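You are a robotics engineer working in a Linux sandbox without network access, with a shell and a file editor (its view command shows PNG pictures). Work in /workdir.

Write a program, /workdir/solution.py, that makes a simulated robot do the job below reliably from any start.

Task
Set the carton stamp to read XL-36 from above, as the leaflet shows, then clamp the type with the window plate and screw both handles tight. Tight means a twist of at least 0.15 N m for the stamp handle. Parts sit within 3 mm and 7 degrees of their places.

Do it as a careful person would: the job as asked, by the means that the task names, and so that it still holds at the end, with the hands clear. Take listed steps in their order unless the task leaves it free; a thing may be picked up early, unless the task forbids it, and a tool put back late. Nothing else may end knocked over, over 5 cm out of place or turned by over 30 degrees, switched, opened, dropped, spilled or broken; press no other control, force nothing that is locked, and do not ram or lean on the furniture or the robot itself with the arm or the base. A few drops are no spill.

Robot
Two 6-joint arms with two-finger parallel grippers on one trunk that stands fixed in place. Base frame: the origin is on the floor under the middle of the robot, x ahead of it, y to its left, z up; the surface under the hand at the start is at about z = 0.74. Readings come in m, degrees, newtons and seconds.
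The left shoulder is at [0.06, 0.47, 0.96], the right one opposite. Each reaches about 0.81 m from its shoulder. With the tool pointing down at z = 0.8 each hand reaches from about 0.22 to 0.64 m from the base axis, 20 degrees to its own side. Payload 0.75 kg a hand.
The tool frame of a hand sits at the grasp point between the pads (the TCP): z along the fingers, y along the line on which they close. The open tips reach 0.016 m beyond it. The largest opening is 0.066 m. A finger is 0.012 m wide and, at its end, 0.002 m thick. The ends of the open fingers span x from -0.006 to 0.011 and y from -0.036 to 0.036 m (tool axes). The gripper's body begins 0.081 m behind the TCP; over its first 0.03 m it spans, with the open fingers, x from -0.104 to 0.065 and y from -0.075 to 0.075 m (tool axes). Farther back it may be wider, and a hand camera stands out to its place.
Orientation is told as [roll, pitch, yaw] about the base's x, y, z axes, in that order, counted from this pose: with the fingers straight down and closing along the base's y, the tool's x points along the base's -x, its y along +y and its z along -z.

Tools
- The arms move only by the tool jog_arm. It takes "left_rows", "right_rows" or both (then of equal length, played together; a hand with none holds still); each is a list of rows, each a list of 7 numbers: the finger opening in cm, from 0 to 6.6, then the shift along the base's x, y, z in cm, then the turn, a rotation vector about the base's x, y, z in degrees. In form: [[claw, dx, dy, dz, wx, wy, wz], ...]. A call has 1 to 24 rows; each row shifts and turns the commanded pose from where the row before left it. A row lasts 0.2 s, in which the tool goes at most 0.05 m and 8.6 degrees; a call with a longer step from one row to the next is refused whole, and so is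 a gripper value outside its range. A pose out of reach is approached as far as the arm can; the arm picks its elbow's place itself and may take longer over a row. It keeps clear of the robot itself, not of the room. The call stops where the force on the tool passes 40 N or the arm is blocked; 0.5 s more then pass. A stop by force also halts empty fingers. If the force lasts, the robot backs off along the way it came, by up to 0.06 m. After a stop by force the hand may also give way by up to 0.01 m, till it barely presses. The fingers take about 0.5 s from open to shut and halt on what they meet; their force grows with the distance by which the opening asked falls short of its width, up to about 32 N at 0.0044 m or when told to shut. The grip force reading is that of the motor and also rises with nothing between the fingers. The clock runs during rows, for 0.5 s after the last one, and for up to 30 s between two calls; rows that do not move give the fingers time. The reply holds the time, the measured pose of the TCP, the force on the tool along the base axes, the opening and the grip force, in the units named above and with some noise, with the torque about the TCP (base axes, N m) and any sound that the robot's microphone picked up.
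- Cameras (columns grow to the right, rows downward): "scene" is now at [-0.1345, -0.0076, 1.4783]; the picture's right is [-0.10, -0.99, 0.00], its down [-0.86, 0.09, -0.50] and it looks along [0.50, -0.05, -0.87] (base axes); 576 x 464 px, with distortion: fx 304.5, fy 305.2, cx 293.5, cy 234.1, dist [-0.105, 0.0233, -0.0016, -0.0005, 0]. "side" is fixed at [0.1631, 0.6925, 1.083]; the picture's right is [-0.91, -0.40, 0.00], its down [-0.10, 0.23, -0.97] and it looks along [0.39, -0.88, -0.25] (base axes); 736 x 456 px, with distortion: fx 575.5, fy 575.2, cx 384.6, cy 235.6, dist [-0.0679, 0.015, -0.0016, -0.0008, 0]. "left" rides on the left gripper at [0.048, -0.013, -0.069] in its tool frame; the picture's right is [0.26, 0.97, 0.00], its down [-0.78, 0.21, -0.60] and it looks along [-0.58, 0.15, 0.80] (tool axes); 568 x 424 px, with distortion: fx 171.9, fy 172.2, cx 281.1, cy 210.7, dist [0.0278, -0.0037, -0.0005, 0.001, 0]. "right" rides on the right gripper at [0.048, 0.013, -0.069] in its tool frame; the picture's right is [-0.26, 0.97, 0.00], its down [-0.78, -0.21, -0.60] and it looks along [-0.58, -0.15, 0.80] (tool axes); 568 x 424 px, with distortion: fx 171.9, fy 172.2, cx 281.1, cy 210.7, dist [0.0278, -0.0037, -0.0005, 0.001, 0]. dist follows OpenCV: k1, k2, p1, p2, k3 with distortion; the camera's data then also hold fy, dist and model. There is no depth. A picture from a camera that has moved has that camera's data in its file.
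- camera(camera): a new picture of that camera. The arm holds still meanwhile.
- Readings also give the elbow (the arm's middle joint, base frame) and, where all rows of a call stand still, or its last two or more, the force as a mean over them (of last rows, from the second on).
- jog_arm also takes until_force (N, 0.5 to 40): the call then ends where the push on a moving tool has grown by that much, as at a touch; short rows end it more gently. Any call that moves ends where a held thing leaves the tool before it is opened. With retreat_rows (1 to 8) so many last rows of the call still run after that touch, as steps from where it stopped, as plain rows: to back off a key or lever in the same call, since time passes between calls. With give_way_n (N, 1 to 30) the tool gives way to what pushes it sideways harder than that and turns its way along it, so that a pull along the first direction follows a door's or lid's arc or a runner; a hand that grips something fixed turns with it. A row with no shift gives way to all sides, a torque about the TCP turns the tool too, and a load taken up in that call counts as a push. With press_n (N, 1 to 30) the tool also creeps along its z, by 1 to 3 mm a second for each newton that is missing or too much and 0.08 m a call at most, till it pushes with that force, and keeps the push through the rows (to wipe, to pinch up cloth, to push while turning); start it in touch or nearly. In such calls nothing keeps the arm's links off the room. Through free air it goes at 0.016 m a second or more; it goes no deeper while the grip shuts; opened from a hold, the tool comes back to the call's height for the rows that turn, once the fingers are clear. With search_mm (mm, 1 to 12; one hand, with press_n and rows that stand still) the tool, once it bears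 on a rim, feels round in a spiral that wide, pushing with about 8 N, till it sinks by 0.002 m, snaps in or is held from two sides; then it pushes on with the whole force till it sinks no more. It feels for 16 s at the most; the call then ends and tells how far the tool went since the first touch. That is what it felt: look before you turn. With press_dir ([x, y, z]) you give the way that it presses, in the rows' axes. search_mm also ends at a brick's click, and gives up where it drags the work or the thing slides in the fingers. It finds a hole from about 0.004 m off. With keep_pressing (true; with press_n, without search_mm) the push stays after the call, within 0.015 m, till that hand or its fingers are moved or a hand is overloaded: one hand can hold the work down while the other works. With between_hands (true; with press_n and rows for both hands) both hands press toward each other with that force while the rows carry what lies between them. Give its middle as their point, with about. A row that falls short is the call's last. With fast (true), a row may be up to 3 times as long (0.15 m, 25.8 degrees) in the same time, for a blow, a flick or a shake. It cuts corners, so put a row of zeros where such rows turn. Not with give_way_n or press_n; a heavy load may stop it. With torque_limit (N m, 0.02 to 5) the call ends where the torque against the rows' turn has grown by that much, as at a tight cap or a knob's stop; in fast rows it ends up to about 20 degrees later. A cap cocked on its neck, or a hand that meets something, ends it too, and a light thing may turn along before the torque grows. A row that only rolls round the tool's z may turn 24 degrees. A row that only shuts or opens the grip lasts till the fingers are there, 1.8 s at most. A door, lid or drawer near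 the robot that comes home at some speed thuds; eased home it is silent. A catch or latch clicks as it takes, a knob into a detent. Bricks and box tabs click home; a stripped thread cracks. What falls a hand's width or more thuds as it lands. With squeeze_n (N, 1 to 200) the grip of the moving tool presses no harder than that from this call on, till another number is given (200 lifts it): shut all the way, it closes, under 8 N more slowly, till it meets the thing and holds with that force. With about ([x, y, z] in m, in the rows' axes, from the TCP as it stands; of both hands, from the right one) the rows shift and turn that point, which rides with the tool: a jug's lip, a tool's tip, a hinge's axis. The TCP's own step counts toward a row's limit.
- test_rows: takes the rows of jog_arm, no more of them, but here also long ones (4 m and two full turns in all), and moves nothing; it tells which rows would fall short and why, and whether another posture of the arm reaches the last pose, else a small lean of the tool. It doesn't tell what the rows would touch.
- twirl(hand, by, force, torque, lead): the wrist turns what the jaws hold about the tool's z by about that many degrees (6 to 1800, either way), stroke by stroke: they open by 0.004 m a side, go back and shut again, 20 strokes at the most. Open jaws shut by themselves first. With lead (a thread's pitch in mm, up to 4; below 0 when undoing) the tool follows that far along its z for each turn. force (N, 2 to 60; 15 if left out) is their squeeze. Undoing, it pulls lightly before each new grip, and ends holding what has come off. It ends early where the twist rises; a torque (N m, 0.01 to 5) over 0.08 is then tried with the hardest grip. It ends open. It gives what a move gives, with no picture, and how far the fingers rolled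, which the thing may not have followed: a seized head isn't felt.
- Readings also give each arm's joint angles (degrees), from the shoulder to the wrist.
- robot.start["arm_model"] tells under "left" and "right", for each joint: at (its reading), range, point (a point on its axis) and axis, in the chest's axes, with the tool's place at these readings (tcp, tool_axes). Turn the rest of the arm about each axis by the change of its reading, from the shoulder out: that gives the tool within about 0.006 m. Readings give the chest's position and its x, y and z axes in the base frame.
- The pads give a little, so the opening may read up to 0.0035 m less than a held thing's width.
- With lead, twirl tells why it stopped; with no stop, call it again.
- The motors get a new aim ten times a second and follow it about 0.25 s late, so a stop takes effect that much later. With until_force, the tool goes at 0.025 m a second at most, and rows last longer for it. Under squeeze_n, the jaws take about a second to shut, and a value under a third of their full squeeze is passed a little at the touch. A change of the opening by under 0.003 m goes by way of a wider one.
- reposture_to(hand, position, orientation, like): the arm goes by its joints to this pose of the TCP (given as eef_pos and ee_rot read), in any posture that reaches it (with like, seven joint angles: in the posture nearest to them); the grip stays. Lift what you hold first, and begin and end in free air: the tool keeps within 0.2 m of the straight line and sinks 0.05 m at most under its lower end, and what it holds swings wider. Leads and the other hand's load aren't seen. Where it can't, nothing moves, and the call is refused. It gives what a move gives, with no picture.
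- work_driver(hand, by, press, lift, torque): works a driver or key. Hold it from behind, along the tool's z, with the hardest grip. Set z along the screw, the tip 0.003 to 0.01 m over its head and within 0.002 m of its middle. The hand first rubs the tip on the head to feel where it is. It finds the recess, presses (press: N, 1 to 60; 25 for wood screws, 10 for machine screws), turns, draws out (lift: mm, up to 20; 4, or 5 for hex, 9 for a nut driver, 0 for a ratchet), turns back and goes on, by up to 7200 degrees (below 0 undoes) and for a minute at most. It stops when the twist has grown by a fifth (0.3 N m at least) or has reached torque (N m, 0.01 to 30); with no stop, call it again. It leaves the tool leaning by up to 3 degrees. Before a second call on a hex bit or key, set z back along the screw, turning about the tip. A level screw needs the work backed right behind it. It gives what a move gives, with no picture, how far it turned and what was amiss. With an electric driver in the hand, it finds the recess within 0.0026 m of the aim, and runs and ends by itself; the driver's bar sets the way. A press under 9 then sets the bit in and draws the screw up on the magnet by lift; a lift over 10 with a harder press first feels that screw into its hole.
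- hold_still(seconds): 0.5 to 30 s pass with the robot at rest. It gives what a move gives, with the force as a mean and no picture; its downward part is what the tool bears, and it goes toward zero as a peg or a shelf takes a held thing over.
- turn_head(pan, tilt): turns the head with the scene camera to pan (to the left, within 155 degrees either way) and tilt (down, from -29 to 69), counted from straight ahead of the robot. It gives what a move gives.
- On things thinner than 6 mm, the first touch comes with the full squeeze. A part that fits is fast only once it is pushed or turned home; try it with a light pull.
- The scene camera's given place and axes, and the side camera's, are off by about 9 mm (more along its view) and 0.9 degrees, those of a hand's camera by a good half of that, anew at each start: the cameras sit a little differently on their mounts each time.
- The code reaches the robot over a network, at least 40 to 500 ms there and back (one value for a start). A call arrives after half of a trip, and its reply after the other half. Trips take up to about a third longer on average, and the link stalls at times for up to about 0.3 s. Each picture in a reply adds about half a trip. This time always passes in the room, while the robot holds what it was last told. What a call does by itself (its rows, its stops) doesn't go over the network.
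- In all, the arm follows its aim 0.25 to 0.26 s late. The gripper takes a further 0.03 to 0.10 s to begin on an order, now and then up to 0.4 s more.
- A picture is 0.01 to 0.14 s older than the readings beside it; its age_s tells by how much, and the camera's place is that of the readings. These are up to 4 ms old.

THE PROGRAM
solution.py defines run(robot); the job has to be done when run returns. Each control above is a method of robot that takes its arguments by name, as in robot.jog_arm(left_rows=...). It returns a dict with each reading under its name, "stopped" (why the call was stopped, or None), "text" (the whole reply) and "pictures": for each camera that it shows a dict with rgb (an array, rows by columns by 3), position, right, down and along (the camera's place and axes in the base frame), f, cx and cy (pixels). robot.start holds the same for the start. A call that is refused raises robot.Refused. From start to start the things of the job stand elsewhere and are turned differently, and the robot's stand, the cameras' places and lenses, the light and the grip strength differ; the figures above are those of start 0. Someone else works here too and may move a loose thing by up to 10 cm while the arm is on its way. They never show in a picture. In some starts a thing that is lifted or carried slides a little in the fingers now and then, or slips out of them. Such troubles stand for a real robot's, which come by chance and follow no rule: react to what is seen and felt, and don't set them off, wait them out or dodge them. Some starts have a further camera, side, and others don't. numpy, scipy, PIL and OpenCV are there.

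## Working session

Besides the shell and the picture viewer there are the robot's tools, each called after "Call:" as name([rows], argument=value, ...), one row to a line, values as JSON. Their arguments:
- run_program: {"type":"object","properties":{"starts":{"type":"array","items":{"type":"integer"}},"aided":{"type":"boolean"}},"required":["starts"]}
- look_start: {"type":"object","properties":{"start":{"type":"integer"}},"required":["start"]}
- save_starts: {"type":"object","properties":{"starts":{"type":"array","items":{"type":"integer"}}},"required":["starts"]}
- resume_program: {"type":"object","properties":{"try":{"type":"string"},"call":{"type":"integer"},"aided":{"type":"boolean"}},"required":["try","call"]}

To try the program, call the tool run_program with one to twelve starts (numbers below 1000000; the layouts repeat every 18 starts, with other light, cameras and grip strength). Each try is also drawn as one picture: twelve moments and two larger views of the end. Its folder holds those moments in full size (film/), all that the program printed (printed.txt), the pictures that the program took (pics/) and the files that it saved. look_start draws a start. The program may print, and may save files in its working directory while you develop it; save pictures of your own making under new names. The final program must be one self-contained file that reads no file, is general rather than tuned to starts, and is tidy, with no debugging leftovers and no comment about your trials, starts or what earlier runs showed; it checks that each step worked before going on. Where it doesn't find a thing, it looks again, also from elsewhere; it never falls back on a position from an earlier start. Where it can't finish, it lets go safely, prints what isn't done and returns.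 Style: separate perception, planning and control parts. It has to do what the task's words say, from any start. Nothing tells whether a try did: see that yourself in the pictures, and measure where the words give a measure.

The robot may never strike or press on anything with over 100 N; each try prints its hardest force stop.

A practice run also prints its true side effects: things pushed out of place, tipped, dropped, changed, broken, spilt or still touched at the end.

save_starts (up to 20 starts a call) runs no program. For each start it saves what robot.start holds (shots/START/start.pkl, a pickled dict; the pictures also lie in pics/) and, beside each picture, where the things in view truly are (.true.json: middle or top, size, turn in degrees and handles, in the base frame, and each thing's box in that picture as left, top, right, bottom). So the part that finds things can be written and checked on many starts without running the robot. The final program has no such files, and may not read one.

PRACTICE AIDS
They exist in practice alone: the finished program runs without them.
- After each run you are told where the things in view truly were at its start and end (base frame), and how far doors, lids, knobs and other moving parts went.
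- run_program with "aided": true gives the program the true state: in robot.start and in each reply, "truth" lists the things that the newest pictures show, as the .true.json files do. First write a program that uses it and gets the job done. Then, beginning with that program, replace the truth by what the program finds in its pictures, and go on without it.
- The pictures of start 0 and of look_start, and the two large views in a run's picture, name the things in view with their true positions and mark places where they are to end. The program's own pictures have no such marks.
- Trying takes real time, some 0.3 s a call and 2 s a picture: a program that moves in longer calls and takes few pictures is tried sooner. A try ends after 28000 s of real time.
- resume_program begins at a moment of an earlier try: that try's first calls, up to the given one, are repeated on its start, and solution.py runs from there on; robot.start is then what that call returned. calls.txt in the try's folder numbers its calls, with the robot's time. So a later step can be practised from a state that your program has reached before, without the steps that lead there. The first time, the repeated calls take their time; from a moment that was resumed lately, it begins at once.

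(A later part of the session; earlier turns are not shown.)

```bash
cd /workdir && wc -l src/*.py && ls runs | tail -5 && ls tmp | head -100
```

```text
   163 src/a_base.py
   460 src/b_models.py
   341 src/c_vision.py
   381 src/d_parts.py
   135 src/e_motion.py
   234 src/f_planner.py
   205 src/g_control.py
   339 src/h_workcell.py
   205 src/i_job.py
  2463 total
029_start201
029_start205
029_start206
029_start207
029_start208
K0.pkl
a.png
an1.py
an2.py
an3.py
an4.py
an5.py
an6.py
an7.py
an8.py
b.png
b1.py
c1.py
c2.py
c3.py
c4.py
c5.py
c6.py
c6.txt
c7.py
c8.py
c9.py
core_old.py
creep.npy
d0.py
d1.py
d10.py
d2.py
d3.py
d4.py
d5.py
d6.py
d7.py
d8.py
d9.py
e.py
f1.py
f2.py
f3.py
f4.py
f5.py
f6.py
f7.py
f8.py
g1.py
geo.pkl
geo1.py
geo2.py
geo3.py
geo4.py
geo5.py
geo6.py
geo7.py
geo8.py
glyphs.pkl
h1.py
h2.py
h3.py
h4.py
handles.pkl
j1.py
k0.py
k1.py
k2.py
k3.py
k4.py
l1.pkl
l1.py
lay.py
m0.png
m1.png
m1.py
m2.py
m3.py
m4.py
m5.py
m6.py
p0.py
p1.py
poses.pkl
poses2.pkl
poses3.pkl
q1.py
q2.py
s7.py
sight.pkl
src_026
src_027
src_029
survey.pkl
t1.py
t2.py
t3.py
tail.py
u1.py
w1.py
w2.py
w3.py
```

```bash
cd /workdir && cat src/a_base.py src/b_models.py
```

```text
"""Sets the carton stamp to XL-36, lays the window plate on it and screws both handles tight.

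Lengths are in metres and angles in radians. Poses are 4x4 matrices, in the board frame unless
said otherwise: its origin lies on the board under the middle of the stamp frame, x points away
from the robot, y to the left and z up.
"""
import itertools
from functools import partial
from operator import itemgetter
from typing import NamedTuple

import cv2
import numpy as np
from scipy.spatial import ConvexHull
from scipy.spatial.transform import Rotation

MM = 1e-3
DEG = np.pi / 180
X, Y, Z = np.eye(3)
NO_POINTS, NO_SOLIDS = np.zeros((0, 3)), np.zeros((0, 12, 4))
SCORE = itemgetter(0)


class Trouble(Exception):
    """An action went wrong; it may be tried again."""


class Lost(Exception):
    """Something cannot be found, although all places have been searched."""


# ======================================================================================
# Geometry
# ======================================================================================

def unit(vectors):
    return vectors / (np.linalg.norm(vectors, axis=-1, keepdims=True) + 1e-12)


def wrap(angle):
    return (angle + np.pi) % (2 * np.pi) - np.pi


def shift(vector):
    """Pure translation, for one vector or many."""
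    vector = np.asarray(vector, float)
    pose = np.tile(np.eye(4), vector.shape[:-1] + (1, 1))
    pose[..., :3, 3] = vector
    return pose


def spin(axis, angle):
    """Pure rotation about a unit axis, for one angle or many."""
    angle = np.asarray(angle, float)[..., None, None]
    cross = np.zeros((4, 4))
    cross[:3, :3] = [[0, -axis[2], axis[1]], [axis[2], 0, -axis[0]], [-axis[1], axis[0], 0]]
    return np.eye(4) + np.sin(angle) * cross + (1 - np.cos(angle)) * (cross @ cross)


def invert(pose):
    result = np.zeros_like(pose)
    result[..., :3, :3] = np.swapaxes(pose[..., :3, :3], -1, -2)
    result[..., :3, 3] = -(result[..., :3, :3] @ pose[..., :3, 3:])[..., 0]
    result[..., 3, 3] = 1
    return result


def turn_of(pose):
    """The rotation of a pose alone."""
    return shift(-pose[:3, 3]) @ pose


def levelled(pose):
    """The pose with its yaw and its place in the plane z = 0 alone."""
    return shift(pose[:3, 3] * (1, 1, 0)) @ spin(Z, np.arctan2(pose[1, 0], pose[0, 0]))


def carry(pose, points):
    """The points, taken along by one pose or by each of many."""
    if pose.ndim == 2:
        return points @ pose[:3, :3].T + pose[:3, 3]
    return points @ np.swapaxes(pose[..., :3, :3], -1, -2) + pose[..., None, :3, 3]


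def nudge(pose, step, pivot=None):
    """The pose, shifted by step[:3] and turned by step[3:] about a pivot or its own origin."""
    pivot = pose[:3, 3] if pivot is None else pivot
    motion = np.eye(4)
    motion[:3, :3] = cv2.Rodrigues(np.array(step[3:], float))[0]
    motion[:3, 3] = pivot + step[:3] - motion[:3, :3] @ pivot
    return motion @ pose


def gap(goal, pose, pivot=None):
    """The step for which nudge() takes the pose to the goal."""
    pivot = pose[:3, 3] if pivot is None else pivot
    motion = goal @ invert(pose)
    return np.r_[carry(motion, pivot) - pivot, Rotation.from_matrix(motion[:3, :3]).as_rotvec()]


def spreads(position, angle):
    """Six spreads from one or three in millimetres and one or three in degrees."""
    return np.r_[np.ones(3) * position * MM, np.ones(3) * angle * DEG]


def box(xs, ys, zs):
    """Corners of a box whose bounds are given in millimetres."""
    return np.array(list(itertools.product(xs, ys, zs)), float) * MM


def post(rings, sides=8):
    """Corners of an upright post with these (radius, height) rings, given in millimetres."""
    return np.array([(radius * np.cos(angle), radius * np.sin(angle), height) for radius, height in rings
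                     for angle in np.arange(sides) * 2 * np.pi / sides]) * MM


def upright(axis):
    """The shortest rotation that points an axis straight up."""
    axis = unit(np.array(axis, float))
    return spin(unit(np.cross(axis, Z) + 1e-6 * X), np.arccos(axis[2]))


def solids_of(pieces):
    """The bounding planes of convex pieces, twelve to a piece."""
    faces = [np.unique(ConvexHull(piece).equations.round(7), axis=0) for piece in pieces]
    return np.array([np.resize(planes, (12, 4)) for planes in faces])


def skin_of(pieces, spacing):
    """Points spread over the faces of convex pieces, one to a cell of the given size."""
    points = list(pieces)
    for piece in pieces:
        for triangle in piece[ConvexHull(piece).simplices]:
            count = int(np.linalg.norm(triangle - np.roll(triangle, 1, 0), axis=1).max() / spacing) + 1
            shares = [(a, b, count - a - b) for a in range(count + 1) for b in range(count + 1 - a)]
            points.append(np.array(shares) / count @ triangle)
    points = np.vstack(points)
    kept = np.unique(np.round(points / spacing), axis=0, return_index=True)[1]
    return np.unique(np.vstack(list(pieces) + [points[kept]]), axis=0)


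def distances(solids, points):
    """A lower bound of each point's distance from each solid; negative inside."""
    heights = points @ solids[..., :3].reshape(-1, 3).T + solids[..., 3].ravel()
    return heights.reshape(points.shape[:-1] + solids.shape[:2]).max(-1)


def screened(solids, eye, points, reach=1.0):
    """Whether a solid lies on the line of sight from the eye to each point."""
    if not len(solids) or not len(points):
        return np.zeros(len(points), bool)
    at_eye = (solids[..., :3] @ eye + solids[..., 3] + 0.3 * MM).astype(np.float32)
    slopes = (points - eye) @ solids[..., :3].reshape(-1, 3).T + 1e-12
    slopes = slopes.astype(np.float32).reshape((len(points),) + solids.shape[:2])
    crossings = -at_eye / slopes
    enter = np.where(slopes < 0, crossings, 0).max(-1)
    leave = np.where(slopes > 0, crossings, reach).min(-1)
    return (enter < np.minimum(leave, reach)).any(-1)


def placed(solids, pose, margin=0.0):
    """The solids in a pose, grown by a margin."""
    return solids @ invert(pose) - (0, 0, 0, margin)
# ======================================================================================
# Models: the arms, the board and the parts
# ======================================================================================

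TABLE_HEIGHT = 0.74
BOARD_THICKNESS = 11 * MM
BOARD_X, BOARD_Y = (-140, 180), (-245, 245)
FRAME_TOP, SLOT_LENGTH = 18 * MM, 94.5 * MM
TYPE_TOP = 32 * MM
PLATE_TOP = 37 * MM
STUD_TOP, STUD_Y = 49 * MM, 70 * MM
THREAD_START, THREAD_PITCH = 43 * MM, 1 * MM
HANDLE_HEIGHT, BULB_HEIGHT, BULB_RADIUS = 49 * MM, 33 * MM, 16 * MM
WIDEST_OPENING = 66 * MM
HALO = 2.5 * MM
EMPTY_SOCKETS = [(-65, 205, 20.3), (15, 205, 18), (95, 205, 19), (-65, -140, 12.7), (-65, -205, 22)]
SPARE_TYPES = [(-65, 140, 16.8), (15, 140, 23.4), (95, 140, 25)]


class Chain:
    """One arm's nominal kinematics, from its shoulder to the tool."""

    UPPER = np.array([0.05955, 0, 0.3])
    FOREARM, WRIST = 0.3, 0.19974
    LEAST_BEND = 11.5 * DEG
    MASSES = [(1, 0.79, (0.043, 0, 0.216)), (2, 0.32, (0, 0, 0.105)), (3, 0.41, (0, 0, 0.252)),
              (4, 0.115, (0, 0, 0.047)), (5, 0.42, (-0.034, 0, 0.095)), (5, 0.17, (0, 0, 0.15))]

    def __init__(self, sign):
        self.sign = sign
        self.axes = [sign * Z, Y, Y, sign * Z, Y, sign * Z]
        self.links = shift([0 * Z, 0 * Z, self.UPPER, 0 * Z, self.FOREARM * Z, 0 * Z])

    def frames(self, joints):
        """The frame of each joint and, last, that of the tool."""
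        frames, frame = [], np.eye(4)
        for link, axis, angle in zip(self.links, self.axes, np.moveaxis(joints, -1, 0)):
            frame = frame @ link @ spin(axis, angle)
            frames.append(frame)
        return frames + [frame @ shift(self.WRIST * Z)]

    def tool(self, joints):
        return self.frames(joints)[-1]

    def joints(self, tool):
        """Joint angles with the elbow up and never quite straight; the wrist may fall short."""
        wrist = tool[..., :3, 3] - self.WRIST * tool[..., :3, 2]
        upper, crook = np.linalg.norm(self.UPPER), np.arctan2(self.UPPER[0], self.UPPER[2])
        cosine = ((wrist ** 2).sum(-1) - upper ** 2 - self.FOREARM ** 2) / (2 * upper * self.FOREARM)
        bend = np.arccos(np.clip(cosine, -1, np.cos(self.LEAST_BEND)))
        waist = np.arctan2(wrist[..., 1], wrist[..., 0])
        lean = (np.arctan2(np.hypot(wrist[..., 0], wrist[..., 1]), wrist[..., 2])
                - np.arctan2(self.FOREARM * np.sin(bend), upper + self.FOREARM * np.cos(bend)))
        rest = spin(Y, -lean - bend) @ spin(Z, -waist) @ tool
        return np.stack([self.sign * waist, lean - crook, bend + crook,
                         self.sign * np.arctan2(rest[..., 1, 2], rest[..., 0, 2]),
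                         np.arccos(np.clip(rest[..., 2, 2], -1, 1)),
                         self.sign * np.arctan2(rest[..., 2, 1], -rest[..., 2, 0])], -1)

    def jacobian(self, joints, point, base=np.eye(4)):
        """How each joint shifts a point of the tool and turns the tool."""
        frames = base @ np.array(self.frames(joints))
        axes = np.array([frame[:3, :3] @ axis for frame, axis in zip(frames, self.axes)])
        return np.c_[np.cross(axes, carry(frames[-1], point) - frames[:6, :3, 3]), axes].T

    def loads(self, joints):
        """The torque of the arm's own weight on each joint."""
        frames = self.frames(joints)
        torques = np.zeros(np.shape(joints))
        for link, mass, centre in self.MASSES:
            place = frames[link][..., :3, :3] @ np.array(centre) + frames[link][..., :3, 3]
            for joint in range(link + 1):
                axis = frames[joint][..., :3, :3] @ self.axes[joint]
                lever = place - frames[joint][..., :3, 3]
                torques[..., joint] -= 9.81 * mass * (axis[..., 0] * lever[..., 1]
                                                      - axis[..., 1] * lever[..., 0])
        return torques


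class Outline:
    """Points on the edges of a thing, with the step to the next one and the brighter side."""

    def __init__(self, points, steps, brighter=None):
        self.points, self.steps = points, steps
        self.brighter = np.zeros_like(points) if brighter is None else brighter

    @classmethod
    def along(cls, segments, spacing, brighter=None):
        points, steps, owners = [], [], []
        for index, (start, end) in enumerate(np.array(segments, float)):
            count = max(1, round(np.linalg.norm(end - start) / spacing))
            points.extend(start + np.outer(np.arange(count) + 0.5, end - start) / count)
            steps.extend([(end - start) / count] * count)
            owners.extend([index] * count)
        return cls(np.array(points), np.array(steps),
                   None if brighter is None else np.array(brighter)[owners])

    def __getitem__(self, chosen):
        return Outline(self.points[chosen], self.steps[chosen], self.brighter[chosen])

    def carried(self, pose):
        return Outline(carry(pose, self.points), self.steps @ pose[:3, :3].T, self.brighter @ pose[:3, :3].T)

    def __add__(self, other):
        return Outline(np.vstack([self.points, other.points]), np.vstack([self.steps, other.steps]),
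                       np.vstack([self.brighter, other.brighter]))


def ring(xs, ys, z):
    """The four sides of a level rectangle, given in millimetres."""
    corners = box(xs, ys, [z])[[0, 1, 3, 2]]
    return list(zip(corners, np.roll(corners, 1, axis=0)))


def uprights(xs, ys, zs):
    return list(box(xs, ys, zs).reshape(4, 2, 3))


def walls(outer_x, outer_y, inner_x, inner_y, zs):
    """The four boxes that make a rectangular rim."""
    return [box((outer_x[0], inner_x[0]), outer_y, zs), box((inner_x[1], outer_x[1]), outer_y, zs),
            box(outer_x, (outer_y[0], inner_y[0]), zs), box(outer_x, (inner_y[1], outer_y[1]), zs)]


def both(half, middle=0):
    return middle - half, middle + half


class Hand:
    """The shape of a hand in its tool frame."""

    SECTIONS = [((-1.5, 9.5), (0, 2.6), 15.5), ((-16, 17.5), (0, 19.5), -25),
                ((-25, 28), (0, 31), -48), ((-20, 22), (0, 31), -78)]
    TIP = np.array([4, 0, 15.5]) * MM

    def __init__(self, sign):
        sections = [box(xs, ys, [z]) for xs, ys, z in self.SECTIONS]
        self.finger = [np.vstack(pair) for pair in zip(sections, sections[1:])]
        body = [box(both(18), both(75), (-92, -81)), box(both(32), both(75), (-103, -92)),
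                box((30, 68), both(14, 13 * sign), (-100, -68)),
                box((-115, -30), both(24), (-137, -95)), box((-35, 30), both(35), (-230, -100))]
        finger = np.vstack([skin_of(self.finger[:1], 5 * MM), skin_of(self.finger[1:], 10 * MM)])
        body = skin_of(body, 16 * MM)
        self._skin = np.vstack([finger, finger * (1, -1, 1), body])
        self._sides = np.outer(np.repeat([0.5, -0.5, 0], [len(finger), len(finger), len(body)]), Y)
        self.margins = np.interp(self._skin[:, 2], [-0.08, -0.02, 0.01], [7 * MM, 2 * MM, 0])
        self.extremes = ConvexHull(self._skin[:, ::2]).vertices

    def skin(self, opening):
        return self._skin + opening * self._sides

    def in_sight(self, opening):
        """The pieces that the hand's own camera sees: the fingers and their rail."""
        pieces = [piece + opening / 2 * Y for piece in self.finger]
        return pieces + [piece * (1, -1, 1) for piece in pieces] + [box((-40, -5), both(80), (-100, -75))]


class Fingertips:
    """The edges of the empty fingers that a hand's camera sees against the background."""

    solids = ()

    def __init__(self, opening):
        far, near, outer, far_root, outer_root = np.array(
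            [(-1.1, 0, 15.5), (9.3, 0, 15.5), (8.4, 2.6, 15.5), (-13.3, 3.3, -18),
             (15.6, 16.6, -18)]) * MM + opening / 2 * Y
        segments = np.array([(far, near), (near, outer), (far, far_root), (outer, outer_root)])
        brighter = np.array([Z, Z, -X - Y, X + Y])
        mirror = (1, -1, 1)
        self.edges = Outline.along(np.vstack([segments, segments * mirror]), 1.2 * MM,
                                   np.vstack([brighter, brighter * mirror]))

    def outline(self, eye):
        return self.edges


def rim_edges(sides, outside, spacing):
    """The outline of a rectangle round the origin, brighter outside it (1) or inside (-1)."""
    return Outline.along(sides, spacing, [outside * unit((start + end) * (1, 1, 0)) for start, end in sides])


class Frame:
    """The blue frame of the stamp, with its slot and its two studs. It stands loose on the board."""

    OUTER, SLOT = (both(27), both(90)), (both(10.5), both(47.2))

    def __init__(self):
        self.pieces = (walls(*self.OUTER, *self.SLOT, (0, 18))
                       + [post([(3.2, 18), (3.2, 49)]) + y * Y for y in both(STUD_Y)])
        self.solids = self.bulk = solids_of(self.pieces)
        self.mouth = box(*self.SLOT, [18])
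        self.edges, self.faces = prism_edges(self.OUTER[0], [(90, 2), (90, 18), (-90, 18), (-90, 2)], 3 * MM)
        self.slot_edges = rim_edges(ring(*self.SLOT, 18), 1, 3 * MM)

    def outline(self, eye):
        return silhouette(self.edges, self.faces, eye) + self.slot_edges

    @classmethod
    def covers(cls, points):
        """Whether each point, given in the frame's own axes, is over its blue top."""
        outer, slot = ((abs(points[..., :2]) < np.array(sides)[:, 1] * MM).all(-1)
                       for sides in (cls.OUTER, cls.SLOT))
        return outer & ~slot


class Board:
    """The board with everything that is fixed to it."""

    def __init__(self):
        rests = [((85, 155), both(5, y)) for y in (-17, -123)]
        rims = [(both(15, x), both(width / 2 + 5, y), both(11, x), both(width / 2 + 1, y))
                for x, y, width in EMPTY_SOCKETS + SPARE_TYPES]
        spares = [box(both(half, x), both(width / 2, y), zs)
                  for x, y, width in SPARE_TYPES for half, zs in ((10, (0, 18)), (16, (18, 32)))]
        sides = [np.vstack([side, np.array(side) - BOARD_THICKNESS * Z]) for side in ring(BOARD_X, BOARD_Y, 0)]
        leaflet = np.vstack([box((192, 420), both(255), [-11]), box((322, 420), both(255), [270])])
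        self.rests = [box(*rest, (0, 10)) for rest in rests]
        self.lookalikes = spares + [leaflet]
        self.wooden = sides + [box(*rim[:2], (0, 8.3)) for rim in rims] + self.rests
        self.solids = self.bulk = solids_of([box(BOARD_X, BOARD_Y, (-30, 0))] + self.rests + spares
                                            + [piece for rim in rims for piece in walls(*rim, (0, 8.3))])
        self.surroundings = solids_of([leaflet, box(both(900), both(900), (-90, -11))])
        wooden = ([side for rest in rests for side in ring(*rest, 10)]
                  + [side for rim in rims for side in ring(*rim[2:], 8.3) + ring(*rim[:2], 8.3)])
        self.edges = Outline.along(wooden, 5 * MM) + rim_edges(ring(BOARD_X, BOARD_Y, 0), -1, 5 * MM)

    def outline(self, eye):
        return self.edges

    @staticmethod
    def covers(points, margin=0.0):
        x, y = points[..., 0], points[..., 1]
        return ((x > BOARD_X[0] * MM - margin) & (x < BOARD_X[1] * MM + margin)
                & (abs(y) < BOARD_Y[1] * MM + margin))

    @staticmethod
    def near(points):
        """Whether each point is over the part of the table on which loose things may lie."""
        return (points[..., 0] > -0.33) & (points[..., 0] < 0.26) & (abs(points[..., 1]) < 0.55)

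    @classmethod
    def ground(cls, points):
        """The height of the board or of the table under each point."""
        return np.where(cls.covers(points), 0.0, -BOARD_THICKNESS)


class Unglared:
    """A shape without the top of its outline when seen at a glancing angle, at which glare may hide it."""

    def __init__(self, shape):
        self.shape, self.solids, self.top = shape, shape.solids, shape.corners[:, 2].max()

    def outline(self, eye):
        outline = self.shape.outline(eye)
        glancing = -0.1 < unit(eye - self.top * Z)[2] < 0.5
        return outline[outline.points[:, 2] < 0.9 * self.top] if glancing else outline


class Assembly:
    """Some (shape, pose) members, taken as one thing; its riders only hide parts of it."""

    def __init__(self, members, riders=()):
        self.members = members
        self.solids = np.concatenate([placed(shape.solids, pose) for shape, pose in members]
                                     + [placed(shape.solids, pose, HALO) for shape, pose in riders])

    def outline(self, eye):
        first, *others = [shape.outline(carry(invert(pose), eye)).carried(pose) for shape, pose in self.members]
        return sum(others, first)


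class Landmarks(Assembly):
    """The board together with the frame in a given pose on it."""

    def __init__(self, frame):
        super().__init__([(BOARD, np.eye(4)), (FRAME, frame)])
        self.frame = frame

    def support(self, points):
        """The height of the ground, the frame or the plate's rests under each point."""
        heights = np.where(FRAME.covers(carry(invert(self.frame), points)), FRAME_TOP, BOARD.ground(points))
        for rest in BOARD.rests:
            over = ((points[..., :2] > rest[0, :2]) & (points[..., :2] < rest[-1, :2])).all(-1)
            heights = np.where(over, rest[-1, 2], heights)
        return heights

    def colour_chart(self):
        """Points on and round the board, and how warm the colour at each of them is."""
        around = np.mgrid[-0.2:0.19:0.014, -0.31:0.31:0.014, 0:1].reshape(3, -1).T
        around = around[(abs(carry(invert(self.frame), around)[:, :2]) > (0.045, 0.11)).any(1)]
        close = np.mgrid[-0.045:0.046:0.006, -0.108:0.11:0.006, 0.017:1].reshape(3, -1).T
        return (np.vstack([around, carry(self.frame, close)]),
                np.r_[BOARD.covers(around), np.where(FRAME.covers(close), -2.0, 1.0)])


class Grip(NamedTuple):
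    """A closing axis, the point between the pads and how far the fingertips pass that point."""

    axis: np.ndarray
    point: np.ndarray
    width: float
    overreach: float
    weakness: float = 0.0


class Shape:
    """A kind of loose part, in its own frame: z is up and 0 at its foot when it is in its place.

    Its ups are the directions that may point up when it rests on level ground, its leanings those
    when it does not. Its berth is the oval of free ground that it needs to be set down.
    """

    strokes = ()

    def __init__(self, name, colour, pieces, ups, leanings, grips, turns):
        self.name, self.colour, self.pieces, self.grips, self.turns = name, colour, pieces, grips, turns
        self.corners = np.vstack(pieces)
        self.centre = (self.corners.min(0) + self.corners.max(0)) / 2
        self.solids = self.bulk = solids_of([piece[::len(piece) // 16 or 1] for piece in pieces])
        self.skin = skin_of(pieces, 6 * MM)
        self.berth = np.linalg.norm(self.corners - self.centre, axis=1).max() + 14 * MM
        self.rests = [self.resting(upright(up), np.zeros(3)) for up in ups]
        self.leanings = [upright(up) @ shift(-self.centre) for up in leanings]
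        self.yaws = [np.arange(0, 360 / len(turns) if up is Z else 360, 12) * DEG for up in ups]

    def resting(self, turn, spot):
        """The pose with this turn that has its middle over the spot and its lowest point level with it."""
        middle, lowest = carry(turn, self.centre), carry(turn, self.corners)[:, 2].min()
        return shift(spot - (middle[0], middle[1], lowest)) @ turn


class Type(Shape):
    """A T-shaped type with a white sign on its head; it reads along x."""

    STROKE = 3.6 * MM

    def __init__(self, name, width, strokes, turns=(0,)):
        xs = both(width / 2)
        head, stem, rubber = box(xs, both(16), (18, 32)), box(xs, both(10), (2, 18)), box(xs, both(8.7), (0, 2))
        aslant = [(0, side * np.sin(68 * DEG), np.cos(68 * DEG)) for side in (1, -1)]
        leanings = [way for way in itertools.product(range(-2, 3), repeat=3) if np.abs(way).max() == 2]
        super().__init__(name, "dark", [head, stem, rubber], [Z, X, -X, *aslant, -Z], leanings,
                         [Grip(Y, 23.5 * MM * Z, 32 * MM, 1 * MM), Grip(X, 21 * MM * Z, width * MM, 4 * MM),
                          Grip(Z, 16 * MM * Z, 32 * MM, 2 * MM)], turns)
        self.width, self.seen_pieces = width * MM, [head, stem]
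        self.strokes = [np.c_[np.reshape(stroke, (-1, 2)) * MM, np.full(len(stroke) // 2, TYPE_TOP)]
                        for stroke in strokes]
        half = [(10, 2), (10, 18), (16, 18), (16, 32)]
        self.edges, self.faces = prism_edges(xs, half + [(-y, z) for y, z in half[::-1]], 1.2 * MM)
        self.sign = self._sign_outline()

    def _sign_outline(self):
        middle = Outline.along([pair for stroke in self.strokes for pair in zip(stroke, stroke[1:])], 0.4 * MM)
        ends = np.array([stroke[end] for stroke in self.strokes for end in (0, -1)])
        across = unit(np.cross(middle.steps[1::3], Z))
        fan = spin(Z, np.arange(10) * 36 * DEG)[:, :3, 0]
        outward = np.vstack([across, -across, np.tile(fan, (len(ends), 1))])
        points = np.vstack([middle.points[1::3]] * 2 + [np.repeat(ends, 10, 0)]) + outward * self.STROKE / 2
        room = np.linalg.norm(points[:, None] - middle.points, axis=-1).min(1)
        return Outline(points, 1.2 * MM * np.cross(outward, Z), -outward)[room > 0.47 * self.STROKE]

    def outline(self, eye):
        edges = silhouette(self.edges, self.faces, eye)
        return edges + self.sign if unit(eye - TYPE_TOP * Z)[2] > 0.2 else edges


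class Handle(Shape):
    """A pear-shaped wooden knob with a threaded hole in its foot."""

    PROFILE = [(10.45, 0), (10.35, 5), (10.8, 10), (12.35, 16), (16, 26.5), (16, 39.5), (12.8, 45.5), (6, 49)]
    CORE = [(9.6, 0), (10, 11), (14.9, 26.5), (14.9, 39.5), (12, 45.5)]

    def __init__(self):
        pieces = [post(rings, 16) for rings in zip(self.PROFILE, self.PROFILE[1:])]
        super().__init__("handle", "orange", pieces, [Z, (np.sin(78 * DEG), 0, np.cos(78 * DEG)), X],
                         spin(Y, np.arange(0, 181, 15) * DEG)[:, :3, 2],
                         [Grip(Y, BULB_HEIGHT * Z, 2 * BULB_RADIUS, 8 * MM)], np.arange(24) * 15 * DEG)
        self.seen_pieces = pieces
        self.solids = solids_of([post(rings) for rings in zip(self.CORE, self.CORE[1:])])
        corners = np.array([(0, 0)] + self.PROFILE + [(0, 49)]) * MM
        normals = unit(np.diff(corners, axis=0)[:, ::-1] * (1, -1))
        rows = [(start + share * (end - start), normal)
                for start, end, normal in zip(corners[1:-2], corners[2:], normals[1:])
                for share in np.arange(0.75 * MM, np.linalg.norm(end - start), 1.5 * MM) / np.linalg.norm(end - start)]
        self.flanks = np.array(rows)
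        self.creases = np.array(list(zip(corners[1:-1], normals, normals[1:])))

    def outline(self, eye):
        def turned(profile, angles):
            return np.stack([profile[..., 0] * np.cos(angles), profile[..., 0] * np.sin(angles),
                             profile[..., 1] + 0 * angles], -1)

        angles = np.arange(48)[:, None] * 7.5 * DEG
        points, below, above = (turned(self.creases[:, part], angles).reshape(-1, 3) for part in range(3))
        creases = silhouette(Outline(points, np.cross(Z, points) * 7.5 * DEG), np.stack([below, above], 1), eye)
        places, normals = self.flanks[:, 0], self.flanks[:, 1]
        cosine = (((places - (0, eye[2])) * normals).sum(1) / (normals[:, 0] * np.hypot(*eye[:2]) + 1e-9))
        places, normals, half = places[abs(cosine) < 1], normals[abs(cosine) < 1], np.arccos(cosine[abs(cosine) < 1])
        angles = np.arctan2(eye[1], eye[0]) + np.array([half, -half])
        flanks = [turned(part, angles).reshape(-1, 3) for part in (places, normals[:, ::-1] * (-1.5 * MM, 1.5 * MM))]
        return creases + Outline(*flanks)


class Plate(Shape):
    """The window plate, with a hole for a stud at either end."""

    def __init__(self):
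        outer, window = (both(21), both(85)), (both(11.8), both(47.15))
        grips = [Grip(Y, np.array([x, y, z]) * MM, 37.8 * MM, 2.5 * MM, weakness) for y in both(66.1)
                 for x, z, weakness in ((0, 2.5, 0), (0, 5, 0.5), (0, 6, 3), (-5, 6, 3), (5, 6, 3))]
        grips += [Grip(X, np.array([0, y, z]) * MM, 42 * MM, 2.5 * MM, weakness)
                  for y, z, weakness in ((0, 2.5, 0), (-55, 2.5, 1), (55, 2.5, 1), (0, 6, 3), (-55, 6, 4), (55, 6, 4))]
        grips += [Grip(Z, np.array([x, y, 2.5]) * MM, 5 * MM, 2 * MM, 3) for x in both(15) for y in both(57) + both(78)]
        leanings = [(np.sin(roll), pitch, np.cos(roll)) for roll in np.arange(0, 85, 14) * DEG for pitch in (-0.2, 0, 0.2)]
        super().__init__("plate", "grey", walls(*outer, *window, (0, 5)), [Z], leanings, grips, (0, np.pi))
        self.berth = np.array([50, 110, 0]) * MM
        self.seen_pieces = self.pieces
        holes = [post([(3.7, 5)], 12) + y * Y for y in both(STUD_Y)]
        self.edges = Outline.along([side for rim in (outer, window) for z in (0, 5) for side in ring(*rim, z)]
                                   + [side for hole in holes for side in zip(hole, np.roll(hole, 1, 0))], 2 * MM)

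    def outline(self, eye):
        return self.edges


def prism_edges(xs, profile, spacing):
    """The edges of a prism along x, and the normals of the two faces at each of their points.

    Its profile is a counterclockwise list of (y, z); all measures are in millimetres.
    """
    ends = [np.array([(x, y, z) for y, z in profile]) * MM for x in xs]
    normals = unit(np.cross(np.roll(ends[0], -1, 0) - ends[0], X))
    sides = list(zip(*ends)) + [side for end in ends for side in zip(end, np.roll(end, -1, 0))]
    faces = list(zip(normals, np.roll(normals, 1, 0))) + [(normal, cap) for cap in (-X, X) for normal in normals]
    counts = [len(Outline.along([side], spacing).points) for side in sides]
    return Outline.along(sides, spacing), np.repeat(faces, counts, 0)


def silhouette(edges, faces, eye):
    """Those edges at which one face is turned to the eye and the other away."""
    return edges[np.einsum("pfi,pi->pf", faces, eye - edges.points).prod(1) < 0]


ROOM = solids_of([box((-400, 192), both(900), (600, 847))]
                 + [box((0, 1200), both(100, y), (600, 1600)) for y in both(740)])
BOARD, FRAME, PLATE, HANDLE = Board(), Frame(), Plate(), Handle()
TYPES = [
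    Type("X", 22, [(-7, 8, 7, -8), (-7, -8, 7, 8)], (0, np.pi)),
    Type("L", 18, [(-4.1, 8.1, -4.1, -7.9, 5, -7.9)]),
    Type("-", 12.7, [(-1.8, 0, 1.8, 0)], (0, np.pi)),
    Type("3", 18.9, [(-4.7, 5.4, -2.9, 7.3, 0, 8.1, 2.9, 7.3, 4.6, 4.8, 4, 2, 1.9, 0.5, -0.3, 0.2),
                     (-0.3, 0.2, 2.5, -0.2, 4.7, -2, 5.1, -4.5, 3.5, -7.1, 0, -8.1, -3.3, -7.2, -5.2, -5.2)]),
    Type("6", 20.3, [(3.9, 7.9, 1, 8, -2.4, 6.8, -5, 3.5, -6.2, -1, -6.1, -4, -4, -7, 0, -8, 4, -7, 6.2, -3.5,
                      5.2, 0, 2, 1.9, -1.5, 2, -4.7, 0.3, -6.1, -2.5)]),
]
SPARES = [
    Type("2", 16.8, [(-4.2, 4.2, -2.8, 7, 0, 8, 2.8, 7, 4.1, 3.8, 2.8, 0.2, -4.2, -8, 4.3, -8)]),
    Type("4", 23.4, [(3.8, -8.1, 3.8, 8.1, -7.5, -3.2, 7.5, -3.2)]),
    Type("M", 25, [(-8.7, -8, -8.7, 8, 0, -2.2, 8.7, 8, 8.7, -8)]),
]
```

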